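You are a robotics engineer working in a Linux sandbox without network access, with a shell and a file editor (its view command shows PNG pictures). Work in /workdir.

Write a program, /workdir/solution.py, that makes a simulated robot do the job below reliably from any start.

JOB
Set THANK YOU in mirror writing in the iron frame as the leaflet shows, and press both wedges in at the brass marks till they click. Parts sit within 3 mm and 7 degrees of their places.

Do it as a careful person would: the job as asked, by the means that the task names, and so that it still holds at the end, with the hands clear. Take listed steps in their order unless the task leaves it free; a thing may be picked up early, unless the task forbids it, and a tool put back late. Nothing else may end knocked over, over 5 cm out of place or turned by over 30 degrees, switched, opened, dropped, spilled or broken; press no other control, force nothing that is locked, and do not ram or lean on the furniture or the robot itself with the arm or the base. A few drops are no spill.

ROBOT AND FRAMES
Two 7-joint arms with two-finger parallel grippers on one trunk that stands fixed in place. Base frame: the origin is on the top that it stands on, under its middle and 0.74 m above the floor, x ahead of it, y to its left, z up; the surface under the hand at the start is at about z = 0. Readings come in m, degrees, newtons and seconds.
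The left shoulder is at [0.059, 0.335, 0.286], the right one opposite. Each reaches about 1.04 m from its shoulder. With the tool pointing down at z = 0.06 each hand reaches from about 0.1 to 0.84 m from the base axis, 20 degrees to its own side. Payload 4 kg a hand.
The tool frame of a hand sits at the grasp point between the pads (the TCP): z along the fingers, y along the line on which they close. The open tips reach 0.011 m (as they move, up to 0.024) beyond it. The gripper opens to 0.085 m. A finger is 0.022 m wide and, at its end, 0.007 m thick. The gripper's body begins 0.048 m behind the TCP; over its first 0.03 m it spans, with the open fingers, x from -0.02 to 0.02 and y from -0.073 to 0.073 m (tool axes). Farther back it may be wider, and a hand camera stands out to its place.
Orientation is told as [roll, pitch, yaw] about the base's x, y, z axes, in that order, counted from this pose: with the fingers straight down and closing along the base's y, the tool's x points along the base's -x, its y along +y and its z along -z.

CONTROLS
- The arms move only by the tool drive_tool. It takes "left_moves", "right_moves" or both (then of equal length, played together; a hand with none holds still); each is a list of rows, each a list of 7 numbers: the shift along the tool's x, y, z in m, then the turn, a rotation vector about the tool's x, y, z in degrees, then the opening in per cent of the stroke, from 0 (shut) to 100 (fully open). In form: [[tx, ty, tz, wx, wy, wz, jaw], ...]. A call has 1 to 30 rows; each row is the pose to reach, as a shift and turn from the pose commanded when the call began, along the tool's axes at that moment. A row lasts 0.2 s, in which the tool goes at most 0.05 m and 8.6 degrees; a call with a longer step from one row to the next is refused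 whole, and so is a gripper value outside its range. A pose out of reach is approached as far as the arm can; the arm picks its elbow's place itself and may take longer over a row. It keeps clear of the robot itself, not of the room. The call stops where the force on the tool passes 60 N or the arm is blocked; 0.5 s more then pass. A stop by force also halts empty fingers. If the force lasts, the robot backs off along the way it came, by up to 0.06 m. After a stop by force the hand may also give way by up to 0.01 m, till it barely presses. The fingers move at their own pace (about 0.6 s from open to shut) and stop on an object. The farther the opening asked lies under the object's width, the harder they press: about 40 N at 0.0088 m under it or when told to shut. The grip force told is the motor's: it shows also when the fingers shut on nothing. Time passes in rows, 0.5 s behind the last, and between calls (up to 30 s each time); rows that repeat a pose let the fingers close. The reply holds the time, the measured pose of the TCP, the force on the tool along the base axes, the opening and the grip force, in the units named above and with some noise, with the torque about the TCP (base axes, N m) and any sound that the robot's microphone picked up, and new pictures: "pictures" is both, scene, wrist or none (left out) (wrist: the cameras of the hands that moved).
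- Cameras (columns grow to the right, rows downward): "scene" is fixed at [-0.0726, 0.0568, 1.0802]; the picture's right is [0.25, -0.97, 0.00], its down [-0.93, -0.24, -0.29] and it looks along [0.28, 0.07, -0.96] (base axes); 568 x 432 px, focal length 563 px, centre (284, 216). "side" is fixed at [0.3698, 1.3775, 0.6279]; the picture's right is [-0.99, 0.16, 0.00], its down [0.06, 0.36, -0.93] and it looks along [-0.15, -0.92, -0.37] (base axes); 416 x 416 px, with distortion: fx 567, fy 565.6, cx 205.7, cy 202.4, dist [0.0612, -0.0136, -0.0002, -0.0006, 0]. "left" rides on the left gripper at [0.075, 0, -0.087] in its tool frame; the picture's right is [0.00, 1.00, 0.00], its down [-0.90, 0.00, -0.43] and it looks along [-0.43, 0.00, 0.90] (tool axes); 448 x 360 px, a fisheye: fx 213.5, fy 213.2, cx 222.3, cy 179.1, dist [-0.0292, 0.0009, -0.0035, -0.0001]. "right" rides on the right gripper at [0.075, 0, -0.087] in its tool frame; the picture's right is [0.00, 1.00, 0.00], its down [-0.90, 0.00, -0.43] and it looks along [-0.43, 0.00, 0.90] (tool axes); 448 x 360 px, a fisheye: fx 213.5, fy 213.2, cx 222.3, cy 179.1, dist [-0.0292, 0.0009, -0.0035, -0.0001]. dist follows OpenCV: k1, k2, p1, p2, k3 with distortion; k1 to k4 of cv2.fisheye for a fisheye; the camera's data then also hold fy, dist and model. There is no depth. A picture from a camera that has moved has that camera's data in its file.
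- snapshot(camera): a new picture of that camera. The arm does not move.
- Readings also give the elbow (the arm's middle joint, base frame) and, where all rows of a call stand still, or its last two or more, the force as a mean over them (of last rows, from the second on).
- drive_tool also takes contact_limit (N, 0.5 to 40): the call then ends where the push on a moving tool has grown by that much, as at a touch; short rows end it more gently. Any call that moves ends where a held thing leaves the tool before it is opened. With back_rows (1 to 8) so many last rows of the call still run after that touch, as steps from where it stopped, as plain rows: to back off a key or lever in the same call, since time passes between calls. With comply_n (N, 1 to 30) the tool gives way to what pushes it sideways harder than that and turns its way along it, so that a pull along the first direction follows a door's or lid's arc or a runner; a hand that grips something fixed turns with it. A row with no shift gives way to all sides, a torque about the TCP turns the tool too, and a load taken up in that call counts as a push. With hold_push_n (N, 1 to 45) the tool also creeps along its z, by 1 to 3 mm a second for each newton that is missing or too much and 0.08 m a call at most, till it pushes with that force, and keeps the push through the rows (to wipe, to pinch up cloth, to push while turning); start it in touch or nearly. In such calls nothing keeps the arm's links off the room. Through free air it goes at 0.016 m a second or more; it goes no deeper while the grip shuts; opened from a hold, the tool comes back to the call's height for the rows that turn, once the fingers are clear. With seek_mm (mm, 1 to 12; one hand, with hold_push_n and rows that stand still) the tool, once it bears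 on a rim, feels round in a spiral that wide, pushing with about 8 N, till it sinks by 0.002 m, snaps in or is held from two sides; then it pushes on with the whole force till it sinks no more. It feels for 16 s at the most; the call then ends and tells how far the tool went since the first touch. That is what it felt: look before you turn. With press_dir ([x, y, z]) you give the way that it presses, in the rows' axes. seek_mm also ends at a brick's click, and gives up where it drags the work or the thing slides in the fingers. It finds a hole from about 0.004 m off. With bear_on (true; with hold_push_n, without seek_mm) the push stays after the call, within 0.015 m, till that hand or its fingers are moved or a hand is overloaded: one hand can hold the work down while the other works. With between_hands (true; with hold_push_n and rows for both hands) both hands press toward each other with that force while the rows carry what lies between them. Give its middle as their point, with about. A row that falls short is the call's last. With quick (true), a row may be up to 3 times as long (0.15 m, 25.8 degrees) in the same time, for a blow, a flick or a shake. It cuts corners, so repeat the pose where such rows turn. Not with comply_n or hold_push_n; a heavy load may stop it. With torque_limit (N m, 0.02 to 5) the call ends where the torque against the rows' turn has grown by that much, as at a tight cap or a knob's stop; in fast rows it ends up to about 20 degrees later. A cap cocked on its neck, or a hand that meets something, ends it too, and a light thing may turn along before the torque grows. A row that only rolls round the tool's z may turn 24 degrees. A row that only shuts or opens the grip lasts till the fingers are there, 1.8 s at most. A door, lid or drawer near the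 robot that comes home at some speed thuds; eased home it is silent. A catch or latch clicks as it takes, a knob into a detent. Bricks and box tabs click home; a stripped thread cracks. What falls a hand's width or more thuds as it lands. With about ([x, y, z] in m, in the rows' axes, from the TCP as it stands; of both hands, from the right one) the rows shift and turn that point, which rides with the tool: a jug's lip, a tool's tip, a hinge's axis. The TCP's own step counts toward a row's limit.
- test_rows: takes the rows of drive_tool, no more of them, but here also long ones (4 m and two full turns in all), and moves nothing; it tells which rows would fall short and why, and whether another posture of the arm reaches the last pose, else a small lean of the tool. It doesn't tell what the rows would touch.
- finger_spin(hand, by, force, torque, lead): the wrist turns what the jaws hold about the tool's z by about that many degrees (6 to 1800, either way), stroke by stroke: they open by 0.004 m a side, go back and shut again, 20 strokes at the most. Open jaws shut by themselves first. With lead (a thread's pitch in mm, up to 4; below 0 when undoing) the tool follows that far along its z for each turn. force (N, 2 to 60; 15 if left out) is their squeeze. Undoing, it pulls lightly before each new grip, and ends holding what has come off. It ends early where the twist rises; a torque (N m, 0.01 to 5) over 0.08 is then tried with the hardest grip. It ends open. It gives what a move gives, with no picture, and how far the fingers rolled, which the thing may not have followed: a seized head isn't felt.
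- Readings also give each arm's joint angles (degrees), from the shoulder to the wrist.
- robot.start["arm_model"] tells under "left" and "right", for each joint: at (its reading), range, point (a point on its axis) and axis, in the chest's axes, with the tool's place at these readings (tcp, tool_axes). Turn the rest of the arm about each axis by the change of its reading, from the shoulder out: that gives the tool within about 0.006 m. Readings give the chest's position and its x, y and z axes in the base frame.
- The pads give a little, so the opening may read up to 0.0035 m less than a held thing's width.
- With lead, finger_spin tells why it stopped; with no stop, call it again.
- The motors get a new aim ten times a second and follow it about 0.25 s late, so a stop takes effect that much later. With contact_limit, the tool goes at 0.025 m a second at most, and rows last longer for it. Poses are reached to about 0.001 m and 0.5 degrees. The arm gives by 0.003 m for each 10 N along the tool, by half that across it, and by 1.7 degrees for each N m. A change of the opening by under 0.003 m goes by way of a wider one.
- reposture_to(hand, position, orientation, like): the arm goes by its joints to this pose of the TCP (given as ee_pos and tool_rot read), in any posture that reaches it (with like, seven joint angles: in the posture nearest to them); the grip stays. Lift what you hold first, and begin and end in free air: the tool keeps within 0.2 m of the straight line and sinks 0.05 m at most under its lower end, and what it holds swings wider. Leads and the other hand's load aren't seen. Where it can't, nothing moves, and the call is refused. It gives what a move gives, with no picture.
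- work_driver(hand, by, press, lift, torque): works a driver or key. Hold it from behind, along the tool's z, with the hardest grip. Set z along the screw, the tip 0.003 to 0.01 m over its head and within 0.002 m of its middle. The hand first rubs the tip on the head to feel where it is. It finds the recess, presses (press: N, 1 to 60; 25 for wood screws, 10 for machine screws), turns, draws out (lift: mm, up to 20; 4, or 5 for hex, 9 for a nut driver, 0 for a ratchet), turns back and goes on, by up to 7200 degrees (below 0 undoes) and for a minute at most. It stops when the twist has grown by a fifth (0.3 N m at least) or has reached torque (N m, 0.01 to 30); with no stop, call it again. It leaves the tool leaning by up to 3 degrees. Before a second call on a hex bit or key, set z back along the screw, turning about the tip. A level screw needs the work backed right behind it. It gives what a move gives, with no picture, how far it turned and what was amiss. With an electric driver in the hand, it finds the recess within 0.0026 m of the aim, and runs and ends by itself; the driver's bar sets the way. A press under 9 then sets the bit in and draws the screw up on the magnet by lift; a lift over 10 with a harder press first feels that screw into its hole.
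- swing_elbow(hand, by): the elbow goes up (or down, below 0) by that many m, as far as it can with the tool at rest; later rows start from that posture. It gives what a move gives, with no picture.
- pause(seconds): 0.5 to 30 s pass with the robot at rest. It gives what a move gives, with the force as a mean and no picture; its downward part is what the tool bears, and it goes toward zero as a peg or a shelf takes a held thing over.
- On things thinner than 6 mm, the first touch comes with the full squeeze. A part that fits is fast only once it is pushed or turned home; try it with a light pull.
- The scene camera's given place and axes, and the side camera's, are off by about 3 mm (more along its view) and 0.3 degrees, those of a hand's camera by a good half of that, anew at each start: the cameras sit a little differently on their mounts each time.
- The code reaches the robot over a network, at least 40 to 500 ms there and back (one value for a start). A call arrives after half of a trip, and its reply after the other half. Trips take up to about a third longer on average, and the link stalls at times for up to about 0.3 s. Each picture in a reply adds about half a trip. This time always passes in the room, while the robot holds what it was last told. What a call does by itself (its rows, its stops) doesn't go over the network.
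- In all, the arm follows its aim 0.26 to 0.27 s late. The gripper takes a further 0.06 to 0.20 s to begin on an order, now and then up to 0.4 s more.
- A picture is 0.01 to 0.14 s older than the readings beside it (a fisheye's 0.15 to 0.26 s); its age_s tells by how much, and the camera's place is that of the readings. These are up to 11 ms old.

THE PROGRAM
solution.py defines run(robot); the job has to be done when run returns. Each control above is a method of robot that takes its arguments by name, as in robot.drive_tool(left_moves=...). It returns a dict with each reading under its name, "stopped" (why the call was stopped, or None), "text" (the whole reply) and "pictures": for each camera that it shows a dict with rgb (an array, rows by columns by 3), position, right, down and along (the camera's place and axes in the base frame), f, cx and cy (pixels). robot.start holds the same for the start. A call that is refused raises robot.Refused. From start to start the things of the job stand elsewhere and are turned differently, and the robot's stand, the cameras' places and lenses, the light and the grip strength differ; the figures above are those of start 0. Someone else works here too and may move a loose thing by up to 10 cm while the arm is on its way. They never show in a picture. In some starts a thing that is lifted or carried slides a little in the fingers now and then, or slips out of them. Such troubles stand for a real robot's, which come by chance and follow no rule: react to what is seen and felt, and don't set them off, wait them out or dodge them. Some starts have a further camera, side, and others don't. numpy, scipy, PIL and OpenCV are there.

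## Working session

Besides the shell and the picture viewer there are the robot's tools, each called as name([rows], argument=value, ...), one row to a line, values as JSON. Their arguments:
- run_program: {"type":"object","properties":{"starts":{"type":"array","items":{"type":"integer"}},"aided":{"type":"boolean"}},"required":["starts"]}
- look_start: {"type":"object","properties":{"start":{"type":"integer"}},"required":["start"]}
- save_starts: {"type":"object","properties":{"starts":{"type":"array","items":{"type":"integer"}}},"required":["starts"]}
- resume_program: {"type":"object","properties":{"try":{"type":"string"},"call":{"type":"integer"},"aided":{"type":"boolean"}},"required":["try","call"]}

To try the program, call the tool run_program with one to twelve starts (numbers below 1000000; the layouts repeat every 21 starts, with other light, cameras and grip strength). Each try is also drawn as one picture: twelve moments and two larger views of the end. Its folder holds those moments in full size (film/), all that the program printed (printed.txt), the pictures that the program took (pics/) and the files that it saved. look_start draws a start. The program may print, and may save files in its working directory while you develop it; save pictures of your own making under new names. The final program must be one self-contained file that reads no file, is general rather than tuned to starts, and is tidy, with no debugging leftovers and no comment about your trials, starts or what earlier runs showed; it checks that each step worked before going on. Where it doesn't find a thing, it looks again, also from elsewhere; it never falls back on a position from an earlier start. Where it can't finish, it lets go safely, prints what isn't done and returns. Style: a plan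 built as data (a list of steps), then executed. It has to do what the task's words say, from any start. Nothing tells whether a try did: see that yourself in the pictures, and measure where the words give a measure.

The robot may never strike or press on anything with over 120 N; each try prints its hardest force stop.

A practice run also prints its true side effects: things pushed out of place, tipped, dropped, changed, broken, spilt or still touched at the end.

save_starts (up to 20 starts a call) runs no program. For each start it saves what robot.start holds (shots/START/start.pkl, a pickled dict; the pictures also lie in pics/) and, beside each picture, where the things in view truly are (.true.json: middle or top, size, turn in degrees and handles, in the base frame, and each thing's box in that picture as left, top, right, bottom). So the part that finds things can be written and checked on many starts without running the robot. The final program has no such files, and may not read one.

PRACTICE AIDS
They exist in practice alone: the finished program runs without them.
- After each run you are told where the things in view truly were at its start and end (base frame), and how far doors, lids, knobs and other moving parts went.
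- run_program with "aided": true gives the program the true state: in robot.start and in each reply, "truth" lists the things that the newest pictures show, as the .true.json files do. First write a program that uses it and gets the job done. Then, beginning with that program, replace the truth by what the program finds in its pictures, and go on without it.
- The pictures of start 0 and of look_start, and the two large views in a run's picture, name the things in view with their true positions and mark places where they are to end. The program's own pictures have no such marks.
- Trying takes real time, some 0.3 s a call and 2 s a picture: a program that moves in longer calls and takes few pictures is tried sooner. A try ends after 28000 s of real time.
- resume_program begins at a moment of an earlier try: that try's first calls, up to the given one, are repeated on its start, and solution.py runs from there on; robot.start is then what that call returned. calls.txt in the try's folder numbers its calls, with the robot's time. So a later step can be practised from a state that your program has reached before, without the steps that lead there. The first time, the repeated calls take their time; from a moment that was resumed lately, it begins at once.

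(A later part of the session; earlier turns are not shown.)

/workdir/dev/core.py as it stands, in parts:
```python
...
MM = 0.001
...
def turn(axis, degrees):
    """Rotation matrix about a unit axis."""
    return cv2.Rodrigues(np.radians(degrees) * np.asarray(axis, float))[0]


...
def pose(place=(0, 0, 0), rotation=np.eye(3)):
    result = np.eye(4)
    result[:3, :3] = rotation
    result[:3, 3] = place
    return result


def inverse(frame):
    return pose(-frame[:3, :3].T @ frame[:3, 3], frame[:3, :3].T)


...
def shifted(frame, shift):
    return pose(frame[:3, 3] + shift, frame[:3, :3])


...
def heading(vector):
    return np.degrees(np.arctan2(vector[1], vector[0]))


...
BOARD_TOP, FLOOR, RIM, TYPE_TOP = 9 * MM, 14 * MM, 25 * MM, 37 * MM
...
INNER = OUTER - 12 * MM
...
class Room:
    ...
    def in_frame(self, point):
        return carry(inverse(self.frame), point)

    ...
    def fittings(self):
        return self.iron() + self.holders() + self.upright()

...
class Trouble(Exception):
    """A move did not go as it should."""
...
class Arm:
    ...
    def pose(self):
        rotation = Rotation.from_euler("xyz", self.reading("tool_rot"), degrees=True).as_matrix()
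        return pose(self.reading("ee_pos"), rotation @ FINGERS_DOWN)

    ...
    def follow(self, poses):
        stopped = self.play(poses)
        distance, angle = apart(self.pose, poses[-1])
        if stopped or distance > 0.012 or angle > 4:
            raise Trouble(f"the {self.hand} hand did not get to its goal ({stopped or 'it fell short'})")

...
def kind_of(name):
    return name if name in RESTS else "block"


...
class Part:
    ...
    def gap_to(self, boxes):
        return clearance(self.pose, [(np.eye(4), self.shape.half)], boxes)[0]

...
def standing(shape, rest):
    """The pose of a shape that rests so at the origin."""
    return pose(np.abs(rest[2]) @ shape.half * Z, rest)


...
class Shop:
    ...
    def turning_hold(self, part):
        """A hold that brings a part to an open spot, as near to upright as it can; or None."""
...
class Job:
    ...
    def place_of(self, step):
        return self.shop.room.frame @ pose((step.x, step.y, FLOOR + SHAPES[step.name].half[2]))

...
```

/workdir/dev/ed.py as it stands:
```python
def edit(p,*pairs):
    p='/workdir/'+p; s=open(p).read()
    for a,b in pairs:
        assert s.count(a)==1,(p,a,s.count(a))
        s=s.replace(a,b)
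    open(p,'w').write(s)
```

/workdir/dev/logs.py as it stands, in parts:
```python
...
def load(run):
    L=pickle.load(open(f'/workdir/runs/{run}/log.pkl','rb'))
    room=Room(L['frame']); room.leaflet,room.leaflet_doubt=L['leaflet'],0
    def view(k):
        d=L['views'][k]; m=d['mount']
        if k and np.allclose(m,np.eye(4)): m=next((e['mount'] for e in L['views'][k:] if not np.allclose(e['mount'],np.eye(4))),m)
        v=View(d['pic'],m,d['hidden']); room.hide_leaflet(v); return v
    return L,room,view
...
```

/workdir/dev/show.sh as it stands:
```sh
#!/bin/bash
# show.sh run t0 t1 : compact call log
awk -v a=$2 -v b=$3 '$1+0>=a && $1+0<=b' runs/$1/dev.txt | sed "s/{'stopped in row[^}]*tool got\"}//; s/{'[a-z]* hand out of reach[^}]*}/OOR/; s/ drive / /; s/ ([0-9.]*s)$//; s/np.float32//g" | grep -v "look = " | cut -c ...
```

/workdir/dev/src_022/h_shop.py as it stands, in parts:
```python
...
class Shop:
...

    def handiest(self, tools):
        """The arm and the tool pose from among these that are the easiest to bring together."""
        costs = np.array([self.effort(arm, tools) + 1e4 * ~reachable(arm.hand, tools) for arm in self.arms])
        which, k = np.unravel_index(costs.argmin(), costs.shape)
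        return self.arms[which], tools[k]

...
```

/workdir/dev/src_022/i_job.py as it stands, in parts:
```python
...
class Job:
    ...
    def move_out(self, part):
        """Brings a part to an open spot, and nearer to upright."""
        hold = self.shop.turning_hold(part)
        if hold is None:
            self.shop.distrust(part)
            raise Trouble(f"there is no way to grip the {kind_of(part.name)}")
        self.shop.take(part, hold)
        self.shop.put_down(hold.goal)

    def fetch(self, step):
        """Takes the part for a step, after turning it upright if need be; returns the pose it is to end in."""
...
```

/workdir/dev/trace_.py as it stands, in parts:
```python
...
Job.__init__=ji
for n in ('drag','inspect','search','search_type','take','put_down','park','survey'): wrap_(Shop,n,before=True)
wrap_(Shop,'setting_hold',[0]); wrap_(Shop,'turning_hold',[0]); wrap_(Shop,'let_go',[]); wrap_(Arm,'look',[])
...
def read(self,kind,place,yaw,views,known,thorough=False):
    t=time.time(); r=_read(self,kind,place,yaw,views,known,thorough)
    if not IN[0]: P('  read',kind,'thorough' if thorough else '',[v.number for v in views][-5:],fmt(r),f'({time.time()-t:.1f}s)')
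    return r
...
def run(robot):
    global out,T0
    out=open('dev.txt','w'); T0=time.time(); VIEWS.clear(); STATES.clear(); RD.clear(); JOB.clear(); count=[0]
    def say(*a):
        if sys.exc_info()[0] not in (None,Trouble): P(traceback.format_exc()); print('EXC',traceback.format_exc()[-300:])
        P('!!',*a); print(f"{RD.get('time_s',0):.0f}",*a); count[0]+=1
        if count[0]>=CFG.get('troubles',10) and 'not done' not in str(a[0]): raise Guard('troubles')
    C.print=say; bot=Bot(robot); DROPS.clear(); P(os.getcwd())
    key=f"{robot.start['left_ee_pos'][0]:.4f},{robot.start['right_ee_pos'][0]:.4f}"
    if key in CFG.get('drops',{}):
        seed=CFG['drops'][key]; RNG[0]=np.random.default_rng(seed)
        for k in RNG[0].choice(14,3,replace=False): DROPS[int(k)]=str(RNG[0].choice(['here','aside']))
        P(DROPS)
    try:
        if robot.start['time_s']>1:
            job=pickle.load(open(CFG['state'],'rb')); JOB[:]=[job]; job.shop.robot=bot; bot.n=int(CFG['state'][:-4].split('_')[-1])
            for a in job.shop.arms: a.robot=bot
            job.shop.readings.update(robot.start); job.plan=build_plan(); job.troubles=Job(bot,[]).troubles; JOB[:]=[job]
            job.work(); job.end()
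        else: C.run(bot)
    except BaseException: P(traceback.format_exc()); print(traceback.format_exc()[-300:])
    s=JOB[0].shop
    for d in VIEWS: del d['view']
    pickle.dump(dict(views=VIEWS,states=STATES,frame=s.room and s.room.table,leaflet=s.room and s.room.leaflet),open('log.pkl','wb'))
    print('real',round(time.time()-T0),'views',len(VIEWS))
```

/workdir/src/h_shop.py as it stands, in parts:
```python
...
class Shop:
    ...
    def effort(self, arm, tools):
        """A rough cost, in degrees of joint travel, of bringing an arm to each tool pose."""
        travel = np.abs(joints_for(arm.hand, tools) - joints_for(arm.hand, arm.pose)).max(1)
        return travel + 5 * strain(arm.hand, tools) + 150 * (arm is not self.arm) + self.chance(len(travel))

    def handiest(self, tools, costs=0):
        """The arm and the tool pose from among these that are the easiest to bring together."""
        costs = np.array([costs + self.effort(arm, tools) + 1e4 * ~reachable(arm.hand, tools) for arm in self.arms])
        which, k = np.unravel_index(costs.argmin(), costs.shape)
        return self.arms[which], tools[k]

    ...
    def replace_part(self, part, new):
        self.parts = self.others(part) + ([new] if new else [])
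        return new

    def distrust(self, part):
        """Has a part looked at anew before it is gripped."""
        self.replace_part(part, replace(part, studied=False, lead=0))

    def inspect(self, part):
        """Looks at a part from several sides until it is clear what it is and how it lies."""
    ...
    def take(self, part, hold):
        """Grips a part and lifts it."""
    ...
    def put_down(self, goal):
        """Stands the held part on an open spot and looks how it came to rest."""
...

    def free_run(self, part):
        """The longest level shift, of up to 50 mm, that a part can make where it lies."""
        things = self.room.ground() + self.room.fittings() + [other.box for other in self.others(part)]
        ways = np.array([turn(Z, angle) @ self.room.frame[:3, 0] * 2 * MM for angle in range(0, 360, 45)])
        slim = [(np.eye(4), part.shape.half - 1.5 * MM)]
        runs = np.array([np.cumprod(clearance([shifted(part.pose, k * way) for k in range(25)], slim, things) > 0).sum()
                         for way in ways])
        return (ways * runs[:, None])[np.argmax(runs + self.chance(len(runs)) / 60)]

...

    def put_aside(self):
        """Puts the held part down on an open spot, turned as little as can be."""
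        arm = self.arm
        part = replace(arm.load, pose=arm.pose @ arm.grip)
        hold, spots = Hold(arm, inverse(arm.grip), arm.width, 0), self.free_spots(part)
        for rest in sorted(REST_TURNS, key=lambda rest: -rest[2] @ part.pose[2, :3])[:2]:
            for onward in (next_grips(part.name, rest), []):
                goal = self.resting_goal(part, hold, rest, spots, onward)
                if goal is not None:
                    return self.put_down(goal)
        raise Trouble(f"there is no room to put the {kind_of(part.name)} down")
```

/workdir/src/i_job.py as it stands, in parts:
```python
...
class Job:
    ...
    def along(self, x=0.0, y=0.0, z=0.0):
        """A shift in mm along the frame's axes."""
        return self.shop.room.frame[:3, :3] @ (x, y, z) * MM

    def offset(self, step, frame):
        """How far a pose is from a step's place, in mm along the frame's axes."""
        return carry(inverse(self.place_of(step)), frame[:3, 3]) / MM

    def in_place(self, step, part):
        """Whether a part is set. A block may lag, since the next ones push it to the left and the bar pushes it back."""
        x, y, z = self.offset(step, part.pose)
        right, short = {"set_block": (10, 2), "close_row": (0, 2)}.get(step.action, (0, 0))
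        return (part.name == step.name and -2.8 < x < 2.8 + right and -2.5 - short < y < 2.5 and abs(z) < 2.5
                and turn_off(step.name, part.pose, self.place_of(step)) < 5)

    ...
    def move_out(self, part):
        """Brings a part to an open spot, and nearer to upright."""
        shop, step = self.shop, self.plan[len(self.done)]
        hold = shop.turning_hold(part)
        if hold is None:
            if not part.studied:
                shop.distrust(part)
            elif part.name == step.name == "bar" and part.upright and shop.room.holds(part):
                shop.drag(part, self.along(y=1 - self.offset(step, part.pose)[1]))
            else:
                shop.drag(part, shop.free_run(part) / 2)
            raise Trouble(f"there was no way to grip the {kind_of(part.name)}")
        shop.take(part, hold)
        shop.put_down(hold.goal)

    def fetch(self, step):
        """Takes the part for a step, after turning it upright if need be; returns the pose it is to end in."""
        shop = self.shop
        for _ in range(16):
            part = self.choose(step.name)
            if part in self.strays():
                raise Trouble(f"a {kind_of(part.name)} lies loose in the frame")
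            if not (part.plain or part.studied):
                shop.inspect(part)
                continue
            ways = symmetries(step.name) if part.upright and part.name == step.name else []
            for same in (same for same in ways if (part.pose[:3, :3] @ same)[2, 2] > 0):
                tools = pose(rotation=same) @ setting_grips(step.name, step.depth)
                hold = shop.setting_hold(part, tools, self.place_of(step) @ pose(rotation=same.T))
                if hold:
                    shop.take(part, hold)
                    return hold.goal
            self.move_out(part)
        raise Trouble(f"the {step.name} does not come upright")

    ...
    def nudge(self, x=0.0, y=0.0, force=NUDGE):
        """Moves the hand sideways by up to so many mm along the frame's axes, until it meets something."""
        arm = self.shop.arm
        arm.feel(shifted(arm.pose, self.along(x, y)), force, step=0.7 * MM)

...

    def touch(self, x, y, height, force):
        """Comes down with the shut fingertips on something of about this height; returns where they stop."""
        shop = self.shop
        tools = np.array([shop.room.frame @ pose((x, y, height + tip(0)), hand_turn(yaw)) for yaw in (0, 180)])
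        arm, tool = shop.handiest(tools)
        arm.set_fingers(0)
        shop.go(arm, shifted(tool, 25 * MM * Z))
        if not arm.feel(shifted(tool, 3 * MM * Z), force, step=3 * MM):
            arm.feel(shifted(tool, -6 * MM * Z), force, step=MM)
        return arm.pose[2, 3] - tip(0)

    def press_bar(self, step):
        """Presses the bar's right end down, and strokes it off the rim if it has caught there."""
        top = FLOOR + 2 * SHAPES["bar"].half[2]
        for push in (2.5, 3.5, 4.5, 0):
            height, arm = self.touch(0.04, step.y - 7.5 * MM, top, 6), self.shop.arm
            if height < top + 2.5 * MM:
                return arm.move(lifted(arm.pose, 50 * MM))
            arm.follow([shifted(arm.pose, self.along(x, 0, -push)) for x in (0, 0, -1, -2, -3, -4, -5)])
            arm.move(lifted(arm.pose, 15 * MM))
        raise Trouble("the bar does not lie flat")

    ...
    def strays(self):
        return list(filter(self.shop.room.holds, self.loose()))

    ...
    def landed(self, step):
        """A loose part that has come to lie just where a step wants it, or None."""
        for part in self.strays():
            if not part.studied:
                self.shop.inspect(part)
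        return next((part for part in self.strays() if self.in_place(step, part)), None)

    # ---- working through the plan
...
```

```bash
cd /workdir && sed -i 's/job.troubles=Job(bot,\[\]).troubles; JOB\[:\]=\[job\]/job.troubles=(Trouble,robot.Refused,ValueError,LookupError,cv2.error)/' dev/trace_.py && grep -c "job.troubles=(Trouble" dev/trace_.py
```

```text
1
```

resume_program(try="024_start1022", call=201, aided=true)

```text
start 1022: the program ran to its end; ended at 941 s after 185 calls; force stops 0; side effects: none; picture: runs/026_start1022/film.png
truly, at the start (base frame, m): letter t block middle [0.328, 0.061, 0.021], turned -46.0 degrees; letter h block middle [0.265, -0.083, 0.021], turned -152.0 degrees; letter a block middle [0.495, -0.088, 0.021], turned -144.0 degrees; letter n block middle [0.6, -0.367, 0.012], turned 27.0 degrees; letter k block middle [0.252, 0.116, 0.021], turned -19.0 degrees; spacing bar middle [0.19, -0.309, 0.007], turned -155.0 degrees; heart block middle [0.322, -0.279, 0.012], turned 42.0 degrees; letter y block middle [0.461, -0.422, 0.016], turned 160.0 degrees; letter o block middle [0.267, 0.064, 0.021], turned -105.0 degrees; letter u block middle [0.175, 0.086, 0.021], turned 106.0 degrees; heart block middle [0.563, -0.303, 0.021], turned 131.0 degrees; spacing bar middle [0.606, -0.244, 0.016], turned 156.0 degrees; brass wedge middle [0.31, -0.003, 0.023], turned 157.0 degrees; brass wedge middle [0.416, -0.064, 0.023], turned 7.0 degrees; type setting leaflet middle [0.555, 0.043, 0.133], turned -46.0 degrees; type board middle [0.36, -0.122, 0.009], turned -45.0 degrees
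truly, at the end (base frame, m): letter t block middle [0.398, -0.147, 0.026], turned -45.0 degrees; letter h block middle [0.383, -0.132, 0.026], turned 135.0 degrees; letter a block middle [0.367, -0.116, 0.026], turned -45.0 degrees; letter n block middle [0.35, -0.101, 0.026], turned 135.0 degrees; letter k block middle [0.336, -0.084, 0.026], turned -45.0 degrees; spacing bar middle [0.351, -0.131, 0.021], turned 135.0 degrees; heart block middle [0.322, -0.279, 0.012], turned 42.0 degrees; letter y block middle [0.46, -0.422, 0.016], turned 160.0 degrees; letter o block middle [0.267, 0.065, 0.021], turned -105.0 degrees; letter u block middle [0.175, 0.086, 0.021], turned 106.0 degrees; heart block middle [0.563, -0.302, 0.021], turned 131.0 degrees; spacing bar middle [0.606, -0.244, 0.016], turned 156.0 degrees; brass wedge middle [0.31, -0.003, 0.023], turned 157.0 degrees; brass wedge middle [0.417, -0.064, 0.023], turned 7.0 degrees
474 bar at 0, 11 mm: there was no way to grip the bar
548 bar at 0, 11 mm: there was no way to grip the bar
630 bar at 0, 11 mm: there was no way to grip the bar
706 bar at 0, 11 mm: there was no way to grip the bar
772 bar at 0, 11 mm: there was no way to grip the bar
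843 bar at 0, 11 mm: there was no way to grip the bar
928 bar at 0, 11 mm: there was no way to grip the bar
940 not done: bar at 0, 11 mm
940 not done: heart at -44, -7 mm
940 not done: U at -23, -7 mm
940 not done: O at -1, -7 mm
940 not done: Y at 21, -7 mm
940 not done: heart at 44, -7 mm
940 not done: bar at 0, -26 mm
940 not done: wedge at -28, -37 mm
940 not done: wedge at 28, -37 mm
real 828 views 43
```

```bash
cd /workdir && bash dev/show.sh 026_start1022 440 640 150 | grep -v "read \|refit" | head -90
```

```text
 443.6     #215 l n19 c [0.6, 3.1, 101.1] w85.4 F[1.0, 0.0, 0.1]   q[56,36,-15,106,56,28,95]
 444.9   inspect = <bar [-0.4, 4.0, 21.0] yaw-180.0 t0 m0.10 l0.23>
 444.9   turning_hold <bar [-0.4, 4.0, 21.0] yaw-180.0 t0 m0.10 l0.23> = None
 444.9 > drag <bar [-0.4, 4.0, 21.0] yaw-180.0 t0 m0.10 l0.23> [-340.7, -140.1, 0.0]
 459.1     #218 l n1 c [0.6, 3.3, 101.1] w0.0 F[-0.4, 0.4, -0.5]   q[56,36,-15,106,56,28,95]
 462.2     #219 l n11 c [-0.2, -8.6, 78.1] w0.0 F[-0.4, 0.4, 0.1]   q[48,48,-21,82,20,54,76]
 464.7     #220 l n8 c3 [-1.3, -4.9, 55.3] w0.0 F[0.2, -0.6, 0.6]   q[48,50,-20,83,20,51,76]
 466.4     #221 l n12 c3 [-0.6, -6.6, 51.8] w0.0 F[0.4, 0.4, 1.2] TOUCH 5   q[48,50,-20,83,20,51,76]
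 468.9     #222 l n8 c [-0.7, 0.9, 51.7] w0.0 F[0.1, -2.7, 2.6]   q[47,50,-21,83,20,50,76]
 470.5     #223 l n4 c [0.2, 2.3, 101.9] w0.0 F[-0.1, 0.1, -0.3]   q[46,46,-22,81,19,57,78]
 470.5 > search [-0.4, 12.4, 21.0]
 472.4     #224 l n5 c [-0.7, 66.7, 144.9] w84.9 F[-0.4, -0.5, -0.6]   q[26,43,-29,82,5,58,84]
 473.7   discover = [<bar [-0.1, 3.7, 21.0] yaw-179.9 t0 m0.07 l0.68>]
 473.7 !! bar at 0, 11 mm: there was no way to grip the bar
 473.7 > recover
 476.5 > carry_out bar at 0, 11 mm
 476.5 > inspect <bar [-0.1, 3.7, 21.0] yaw-179.9 t0 m0.07 l0.68>
 478.2     #228 l n4 c [14.4, 53.3, 81.8] w84.9 F[0.1, -0.1, -1.1]   q[29,52,-31,77,11,58,95]
 483.1     #231 l n10 c [2.5, 5.3, 102.0] w84.9 F[-0.0, 0.4, 0.6]   q[66,55,-6,63,24,80,42]
 493.7     #234 l n15 c [0.5, 2.5, 101.8] w84.9 F[-0.4, 0.1, -0.5]   q[53,37,-19,106,58,31,94]
 503.9     #237 l n7 c [15.1, 18.4, 100.2] w84.9 F[0.8, -0.6, 1.3]   q[47,45,-25,85,34,53,95]
 515.7     #240 l n2 c [16.5, 18.7, 97.8] w84.9 F[0.2, -0.4, 0.8]   q[47,45,-25,85,34,53,95]
 517.1   inspect = <bar [-0.3, 3.9, 21.0] yaw-180.0 t0 m0.12 l0.13>
 517.1   turning_hold <bar [-0.3, 3.9, 21.0] yaw-180.0 t0 m0.12 l0.13> = None
 517.1 > drag <bar [-0.3, 3.9, 21.0] yaw-180.0 t0 m0.12 l0.13> [-340.7, -140.1, 0.0]
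 533.2     #243 l n1 c [16.5, 18.8, 97.9] w0.2 F[-0.1, 0.6, -0.4]   q[47,45,-25,85,34,53,95]
 535.9     #244 l n9 c [0.5, -7.8, 78.4] w0.2 F[-0.1, -0.3, 0.6]   q[48,48,-19,82,18,54,62]
 538.4     #245 l n8 c3 [-1.3, -6.3, 53.6] w0.2 F[-1.0, -0.3, -0.4]   q[48,49,-19,83,18,50,62]
 540.4     #246 l n10 c3 [-1.3, -6.6, 51.6] w0.2 F[-0.1, 0.5, 1.0] TOUCH 6   q[49,50,-19,83,19,50,62]
 542.8     #247 l n8 c [-0.7, 0.0, 51.7] w0.2 F[-0.2, -1.3, 3.8]   q[48,49,-19,84,19,50,62]
 544.5     #248 l n4 c [-1.7, 0.1, 99.8] w0.2 F[0.8, 0.3, 0.8]   q[47,45,-20,82,17,56,63]
 544.5 > search [-0.3, 12.4, 21.0]
 546.8     #249 l n7 c [-13.3, 38.2, 154.2] w85.0 F[-0.3, -0.6, 0.1]   q[42,37,-17,86,7,56,46]
 548.1   discover = [<bar [-0.6, 4.0, 21.0] yaw-179.9 t0 m0.14 l0.14>]
 548.1 !! bar at 0, 11 mm: there was no way to grip the bar
 548.1 > recover
 551.6 > carry_out bar at 0, 11 mm
 551.6 > inspect <bar [-0.6, 4.0, 21.0] yaw-179.9 t0 m0.14 l0.14>
 554.0     #253 l n7 c [-19.7, 16.6, 99.6] w85.0 F[-0.1, -0.1, 0.4]   q[56,47,-4,75,7,68,12]
 560.6     #256 l n19 c [2.7, 4.7, 100.4] w85.0 F[-0.5, -0.6, 0.6]   q[58,39,-17,101,54,39,82]
 572.6     #259 l n22 c [0.2, 2.3, 102.5] w85.0 F[0.4, 0.5, 0.3]   q[56,43,0,82,-4,54,-12]
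 576.0     #260 l n13 c [-1.7, 3.7, 103.1] w85.0 F[0.2, 0.2, 0.7]   q[48,44,8,88,-38,56,-65]
 586.4     #263 l n5 c [-1.4, -18.5, 98.1] w85.0 F[-1.1, 0.1, -0.1]   q[64,44,16,84,-26,55,-82]
 599.1     #266 l n11 c [-1.6, 2.6, 103.1] w85.0 F[0.6, 0.8, 0.0]   q[66,34,19,110,-58,23,-106]
 600.4   inspect = <bar [-0.5, 4.1, 21.0] yaw-180.0 t0 m0.09 l0.24>
 600.4   turning_hold <bar [-0.5, 4.1, 21.0] yaw-180.0 t0 m0.09 l0.24> = None
 600.4 > drag <bar [-0.5, 4.1, 21.0] yaw-180.0 t0 m0.09 l0.24> [-340.7, -140.2, 0.0]
 615.1     #269 l n1 c [-1.6, 2.6, 102.9] w0.0 F[-0.3, 0.3, -0.6]   q[66,34,19,110,-58,23,-106]
 617.8     #270 l n9 c [0.6, -7.8, 76.5] w0.0 F[-0.0, 0.3, -0.2]   q[74,48,27,83,-24,55,-101]
 620.3     #271 l n8 c3 [-1.0, -5.8, 54.8] w0.0 F[0.3, 0.4, -0.1]   q[74,49,26,84,-24,52,-100]
 622.4     #272 l n11 c3 [0.0, -7.2, 51.7] w0.0 F[0.0, -0.3, 0.5] TOUCH 7   q[74,50,26,84,-25,52,-101]
 624.8     #273 l n8 c [-0.2, 1.3, 51.8] w0.0 F[0.8, -0.4, 2.1]   q[73,49,26,85,-25,52,-99]
 626.5     #274 l n4 c [0.7, 2.2, 100.8] w0.0 F[-1.1, 0.2, 0.3]   q[73,45,27,82,-22,58,-101]
 626.5 > search [-0.5, 12.4, 21.0]
 628.7     #275 l n7 c [-9.5, -13.9, 153.9] w85.0 F[0.1, -0.6, 0.4]   q[76,40,23,80,-11,62,-83]
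 630.0   discover = [<bar [-0.9, 4.0, 21.0] yaw179.9 t0 m0.17 l0.16>]
 630.0 !! bar at 0, 11 mm: there was no way to grip the bar
 630.0 > recover
 633.0 > carry_out bar at 0, 11 mm
 633.0 > inspect <bar [-0.9, 4.0, 21.0] yaw179.9 t0 m0.17 l0.16>
 634.9     #279 l n5 c [-7.8, -18.6, 99.9] w85.0 F[0.5, -0.5, -0.5]   q[62,44,14,82,-23,58,-70]
```

```bash
cd /workdir && ls dev
```

```text
__pycache__
brief.sh
build.py
cal1.py
cal2.py
cal3.py
calchk.py
calviews.py
cfg.json
colstat.py
core.py
data.py
dry.py
dryall.sh
ed.py
elb.pkl
elb.py
elb2.npy
elb2.py
exp1.py
exp2.py
explib.py
fallback_015.py
fk.py
geo.py
glyph1.py
glyph2.py
glyph3.py
holds.py
logs.py
mounts.pkl
setdrops.py
shapes_tmp.py
sheet.py
show.sh
slips.py
src_022
stub.py
t2.py
t_cal.py
t_cal2.py
t_cal3.py
t_drag.py
t_find.py
t_follow.py
t_frame.py
t_map.py
tr.py
trace_.py
truth.py
up.py
```

```bash
cd /workdir
cat > dev/t_mc.py <<'EOF'
"""dropped parts lying on the frame's floor: how often is there no hold?"""
import sys,pickle,time,glob; sys.path.insert(0,'/workdir/dev'); from core import *
def cases(seed,count):
    rng=np.random.default_rng(seed)
    for n in range(count):
        run=rng.choice(['024_start1011','024_start38','024_start33','024_start1014']); k=int(rng.choice([0,1,2,3,4,5,6,7,8,9,10]))
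        job=pickle.load(open(sorted(glob.glob(f'runs/{run}/state_{k}_*.pkl'))[0],'rb')); s=job.shop
        name=job.plan[k].name
        for st,p in zip(job.plan,job.done): p.pose=job.place_of(st)
        for _ in range(3000):
            rest=turn(Z,rng.uniform(0,360) if name!='bar' else rng.uniform(-3,3))@REST_TURNS[rng.integers(6)]
            if name!='bar' and rng.random()<.4: rest=turn(Z,90*rng.integers(4)+rng.normal()*6)@REST_TURNS[rng.integers(6)]
            P=s.room.frame@pose((*(rng.uniform(-1,1,2)*INNER*((1,1) if name!='bar' else (0,1))),FLOOR+.0002))@standing(SHAPES[name],rest)
            p=Part(name,P,studied=True)
            if p.gap_to(s.room.fittings()+[o.box for o in s.parts])>0: break
        else: continue
        s.parts.append(p); yield n,run,k,job,p
if __name__=='__main__':
    bad=[];tot=0
    for n,run,k,job,p in cases(int(sys.argv[1]),int(sys.argv[2])):
        t=time.time(); h=job.shop.turning_hold(p); tot+=1
        if h is None: bad.append((run,k,job,p)); print(n,run,k,p.name,(job.shop.room.in_frame(p.place)*1e3).round(),'tilt',round(p.tilt),'yaw',round(heading((inverse(job.shop.room.frame)@p.pose)[:,0])),round(time.time()-t),flush=True)
    print(len(bad),'of',tot); pickle.dump(bad,open(f'dev/mc_{sys.argv[1]}.pkl','wb'))
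EOF
(timeout 560 python dev/t_mc.py 1 90 > /tmp/mc1 2>&1 &) ; timeout 560 python dev/t_mc.py 2 90; sleep 15; cat /tmp/mc1
```

```text
15 024_start33 5 bar [ 0.  1. 20.] tilt 90 yaw 0 3
16 024_start38 5 bar [ 0.  5. 21.] tilt 0 yaw 2 4
82 024_start33 5 bar [ 0.  9. 21.] tilt 0 yaw 2 3
3 of 88
19 024_start1011 5 bar [ 0.  5. 21.] tilt 0 yaw 0 3
1 of 81
```

```bash
cd /workdir && python - <<'EOF'
import sys,re; sys.path.insert(0,'dev'); from ed import edit
s=open('src/h_shop.py').read()
a=s.index('    def free_run(self'); b=s.index('    def put_aside(self')
open('src/h_shop.py','w').write(s[:a]+s[b:])
edit('src/h_shop.py',('def handiest(self, tools, costs=0):','def handiest(self, tools):'),('[costs + self.effort(arm, tools) + 1e4','[self.effort(arm, tools) + 1e4'))
s=open('src/i_job.py').read()
a=s.index('        shop, step = self.shop, self.plan[len(self.done)]\n        hold ='); b=s.index('    def fetch(self')
open('src/i_job.py','w').write(s[:a]+'''        hold = self.shop.turning_hold(part)
        if hold is None:
            self.shop.distrust(part)
            raise Trouble(f"there is no way to grip the {kind_of(part.name)}")
        self.shop.take(part, hold)
        self.shop.put_down(hold.goal)

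'''+s[b:])
edit('src/i_job.py',('''    def touch(self, x, y, height, force):''','''    def touch(self, x, y, height, force, yaws=(0, 180)):'''),
('for yaw in (0, 180)])\n        arm, tool = shop.handiest','for yaw in yaws])\n        arm, tool = shop.handiest'),
('''    def press_bar(self, step):''','''    def slide_bar(self, step, part):
        """Slides a bar that stands in the frame, short of its place, up to the row with the fingers' sides."""
        short = -self.offset(step, part.pose)[1]
        self.touch(0, step.y - (short + 22) * MM, FLOOR + 8 * MM, 3, yaws=(90, -90))
        self.nudge(y=short + 7)
        arm = self.shop.arm
        arm.follow([shifted(arm.pose, self.along(y=-3, z=rise)) for rise in (0, 10, 30, 50)])
        return self.shop.replace_part(part, Part(step.name, self.place_of(step)))

    def press_bar(self, step):'''),
('''        """A loose part that has come to lie just where a step wants it, or None."""
        for part in self.strays():
            if not part.studied:
                self.shop.inspect(part)
        return next((part for part in self.strays() if self.in_place(step, part)), None)
''','''        """A loose part that has come to lie where a step wants it, or could be slid there; else None."""
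        for part in self.strays():
            if not part.studied:
                self.shop.inspect(part)
        for part in self.strays():
            _, y, z = self.offset(step, part.pose)
            room = self.shop.room.in_frame(part.place)[1] + INNER[1]
            if self.in_place(step, part):
                return part
            if part.name == step.name == "bar" and part.upright and abs(z) < 2.5 and y < 0 and room > 36 * MM:
                return self.slide_bar(step, part)
        return None
'''),
('''{"set_block": (10, 2), "close_row": (0, 2)}.get(step.action, (0, 0))''','''10 * (step.action == "set_block"), 2 * (step.action != "set_wedge")'''),
('''A block may lag, since the next ones push it to the left and the bar pushes it back.''','''It may lag where the parts to come will push it to the left or back.'''))
edit('dev/trace_.py',("for n in ('drag','inspect',","for n in ('inspect',"))
EOF
python dev/build.py
```

```text
2191 lines
```

resume_program(try="024_start1022", call=201, aided=true)

```text
start 1022: the program ran to its end; ended at 526 s after 54 calls; force stops 0; side effects: none; picture: runs/027_start1022/film.png
truly, at the start (base frame, m): letter t block middle [0.328, 0.061, 0.021], turned -46.0 degrees; letter h block middle [0.265, -0.083, 0.021], turned -152.0 degrees; letter a block middle [0.495, -0.088, 0.021], turned -144.0 degrees; letter n block middle [0.6, -0.367, 0.012], turned 27.0 degrees; letter k block middle [0.252, 0.116, 0.021], turned -19.0 degrees; spacing bar middle [0.19, -0.309, 0.007], turned -155.0 degrees; heart block middle [0.322, -0.279, 0.012], turned 42.0 degrees; letter y block middle [0.461, -0.422, 0.016], turned 160.0 degrees; letter o block middle [0.267, 0.064, 0.021], turned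 -105.0 degrees; letter u block middle [0.175, 0.086, 0.021], turned 106.0 degrees; heart block middle [0.563, -0.303, 0.021], turned 131.0 degrees; spacing bar middle [0.606, -0.244, 0.016], turned 156.0 degrees; brass wedge middle [0.31, -0.003, 0.023], turned 157.0 degrees; brass wedge middle [0.416, -0.064, 0.023], turned 7.0 degrees; type setting leaflet middle [0.555, 0.043, 0.133], turned -46.0 degrees; type board middle [0.36, -0.122, 0.009], turned -45.0 degrees
truly, at the end (base frame, m): letter t block middle [0.398, -0.147, 0.026], turned -45.0 degrees; letter h block middle [0.383, -0.132, 0.026], turned 135.0 degrees; letter a block middle [0.367, -0.116, 0.026], turned -45.0 degrees; letter n block middle [0.351, -0.1, 0.026], turned 135.0 degrees; letter k block middle [0.336, -0.084, 0.026], turned -45.0 degrees; spacing bar middle [0.353, -0.128, 0.021], turned 135.0 degrees; heart block middle [0.309, -0.11, 0.026], turned -45.0 degrees; letter y block middle [0.46, -0.422, 0.016], turned 160.0 degrees; letter o block middle [0.267, 0.064, 0.021], turned -105.0 degrees; letter u block middle [0.175, 0.086, 0.021], turned 106.0 degrees; heart block middle [0.563, -0.302, 0.021], turned 131.0 degrees; spacing bar middle [0.606, -0.244, 0.016], turned 156.0 degrees; brass wedge middle [0.31, -0.003, 0.023], turned 157.0 degrees; brass wedge middle [0.417, -0.064, 0.023], turned 7.0 degrees; iron type frame middle [0.346, -0.136, 0.017], turned -45.0 degrees; type board middle [0.36, -0.122, 0.009], turned -45.0 degrees
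 in work
    self.carry_out(self.plan[len(self.done)])
    ~~~~~~~~~~~~~~^^^^^^^^^^^^^^^^^^^^^^^^^^^
  File "/workdir/dev/trace_.py", line 105, in co
    if len(self.done)>=CFG.get('until',99): raise Guard('until')
                                            ^^^^^^^^^^^^^^^^^^^^
trace_.Guard: until

real 183 views 10
```

```bash
cd /workdir && f(){ bash dev/show.sh $1 $2 $3 150 | sed 's/ *q\[.*//'; echo; }; f 024_start22 218 250; f 024_start1011 462 480; f 024_start33 243 256; f 024_start1014 868 882
```

```text
 218.7   locate A v25 [7.3, -1.7, 0.0] 0.6 [(0.22), (0.15), (0.09)] True frame [0.1, -0.2]
 218.7 > carry_out H at 23, 30 mm
 218.7   setting_hold <H [-286.2, -22.5, 20.5] yaw56.7 t0 m0.17 l0.82> = <left w25 g6 a[0.0, 0.0, -1.0] p[4.0, 0.0, 26.0] ->[22.7, 29.5, 25.5]>
 218.7 > take <H [-286.2, -22.5, 20.5] yaw56.7 t0 m0.17 l0.82> <left w25 g6 a[0.0, 0.0, -1.0] p[4.0, 0.0, 26.0] ->[22.7, 29.5, 25.5]>
 221.7     #122 l n10 c [-284.4, -20.6, 102.4] w85.3 F[-0.4, 0.2, -0.4]
 222.8   refit v26 <H [-286.0, -21.9, 20.5] yaw57.5 t0 m0.10 l0.82>
 222.8   read block  [13, 14, 15, 16, 26] <H [-286.1, -21.9, 20.5] yaw57.8 t0 m0.12 l1.49>
 224.5     #125 l n3 c [-284.1, -18.5, 75.7] w37.2 F[-0.1, -0.4, 0.6]
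 226.1     #126 l n5 c4 [-284.9, -18.5, 51.6] w37.2 F[0.3, 0.8, 0.1]
 227.3     #127 l n3 c4 [-284.3, -19.7, 46.0] w37.2 F[-0.1, -0.9, -0.2]
 228.5     #128 l n1 c [-283.4, -19.6, 46.0] w25.2 F[-0.1, -0.5, 0.2]
 229.8     #129 l n4 c [-284.9, -19.9, 99.8] w25.2 F[0.8, 0.4, -0.1]
 229.8   lag = [7.281 1.657]
 232.5     #130 l n10 c [27.9, 27.5, 91.3] w25.1 F[0.6, -0.1, 1.1]
 233.5   grip [0.0, 0.0, 0.0] [0.0, 0.0, 0.0]
 234.8     #133 l n2 c [36.7, 26.4, 79.0] w25.1 F[-0.1, 0.1, -0.3]
 237.4     #134 l n9 c3 [38.0, 26.2, 56.6] w25.1 F[-0.6, -0.1, 0.1] TOUCH 9
 237.4 !! H at 23, 30 mm: the H met something on its way down
 237.4 > recover
 239.8     #136 l n4 c [36.5, 26.4, 100.3] w25.1 F[-0.6, 0.5, -0.6]
 239.8 > put_down [-135.0, -20.0, 20.5]
 242.1     #137 l n7 c [-131.5, -18.4, 90.9] w25.1 F[-0.6, 0.4, -0.1]
 243.2   grip [0.0, 0.0, 0.0] [0.0, 0.0, 0.0]
 244.4     #140 l n2 c [-132.1, -19.4, 75.9] w25.1 F[-0.8, 0.4, 0.0]
 246.5     #141 l n6 c3 [-132.3, -17.7, 51.7] w25.1 F[-0.4, -0.2, 0.7] TOUCH 6
 247.5     #142 l n1 c [-132.3, -17.6, 51.7] w37.6 F[0.3, -0.1, 0.8]
 249.1     #143 l n5 c [-132.7, -18.1, 107.8] w37.6 F[0.1, 0.5, -0.4]
 249.1   let_go = <H [-135.2, -19.3, 26.2] yaw30.0 t0 m0.00 l0.00>

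 462.9     #209 r n7 c [-57.2, 161.1, 91.8] w85.3 F[0.6, -0.4, 0.5]
 464.2   refit v46 <N [-46.7, 160.7, 11.5] yaw107.6 t180 m0.03 l0.04>
 466.3     #212 r n3 c [-57.0, 157.6, 67.3] w32.8 F[-0.3, 0.0, -0.4]
 468.2     #213 r n5 c4 [-57.4, 157.7, 43.3] w32.8 F[1.1, -0.4, -0.1]
 469.6     #214 r n3 c4 [-56.8, 156.7, 38.5] w32.8 F[-0.0, -0.3, -0.1]
 471.1     #215 r n1 c [-56.9, 156.9, 38.8] w23.1 F[0.9, 0.7, 0.4]
 472.3     #216 r n1 c [-56.9, 156.8, 38.7] w35.1 F[0.1, 1.2, -0.1]
 473.9     #217 r n4 c [-56.6, 157.2, 94.4] w35.1 F[-0.1, -0.1, -0.1]
 473.9 !! A at 0, 30 mm: the fingers shut to 23 mm on the block
 473.9 > recover
 475.3 > carry_out A at 0, 30 mm
 475.3 > inspect <N [-46.7, 160.7, 11.5] yaw107.6 t180 m0.03 l0.00>
 478.8     #219 r n13 c [-25.9, 154.5, 88.2] w84.7 F[0.1, 1.2, -0.8]

 244.3     #111 r n3 c [71.4, 94.6, 76.2] w37.7 F[-0.0, 0.1, -0.3]
 246.5     #112 r n6 c4 [72.3, 92.6, 51.6] w37.7 F[0.5, 0.8, 0.2]
 248.1     #113 r n3 c4 [73.0, 92.9, 46.6] w37.7 F[0.1, 0.1, -0.9]
 249.7     #114 r n1 c [72.9, 93.0, 46.6] w0.0 F[0.8, 0.0, 0.9]
 251.2     #115 r n1 c [72.9, 93.0, 46.5] w36.6 F[0.1, -0.4, -0.3]
 253.0     #116 r n4 c [72.1, 92.0, 100.9] w36.6 F[0.2, -0.4, 0.5]
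 253.0 !! N at -22, 30 mm: the fingers shut to 0 mm on the block
 253.0 > recover
 254.5 > carry_out N at -22, 30 mm

 870.4     #530 l n16 c [-252.5, 49.6, 105.3] w85.2 F[0.0, 0.2, -0.1]  {'hardest press of base, trunk or arm so far': '51 N', 'stops so far': 1}
 871.4   refit v95 <O [-254.1, 46.5, 20.5] yaw72.3 t0 m0.10 l1.30>
 871.4   read block  [12, 13, 14, 15, 95] <O [-254.3, 46.7, 20.5] yaw70.2 t0 m0.11 l1.06>
 873.7     #533 l n3 c [-253.6, 49.4, 79.3] w37.0 F[-0.7, 0.3, -0.2]  {'hardest press of base, trunk or arm so far': '51 N', 'stops so far': 1}
 875.3     #534 l n5 c4 [-253.5, 49.5, 54.1] w37.0 F[-0.7, -0.4, 0.0]  {'hardest press of base, trunk or arm so far': '51 N', 'stops so far': 1}
 876.3     #535 l n2 c4 [-253.0, 50.5, 49.2] w37.0 F[-0.0, -0.1, -0.2]  {'hardest press of base, trunk or arm so far': '51 N', 'stops so far': 1}
 877.5     #536 l n1 c [-253.0, 50.4, 49.2] w0.1 F[-0.7, 0.4, -0.3]  {'hardest press of base, trunk or arm so far': '51 N', 'stops so far': 1}
 878.6     #537 l n1 c [-253.0, 50.4, 49.1] w37.3 F[0.1, 0.3, 0.3]  {'hardest press of base, trunk or arm so far': '51 N', 'stops so far': 1}
 880.0     #538 l n4 c [-252.4, 49.9, 105.4] w37.3 F[0.2, 0.2, -0.1]  {'hardest press of base, trunk or arm so far': '51 N', 'stops so far': 1}
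 880.0 !! O at -1, -7 mm: the fingers shut to 0 mm on the block
 880.0 > recover
 881.1 > carry_out O at -1, -7 mm
 881.1 > inspect <O [-254.1, 46.5, 20.5] yaw72.3 t0 m0.10 l0.00>
```

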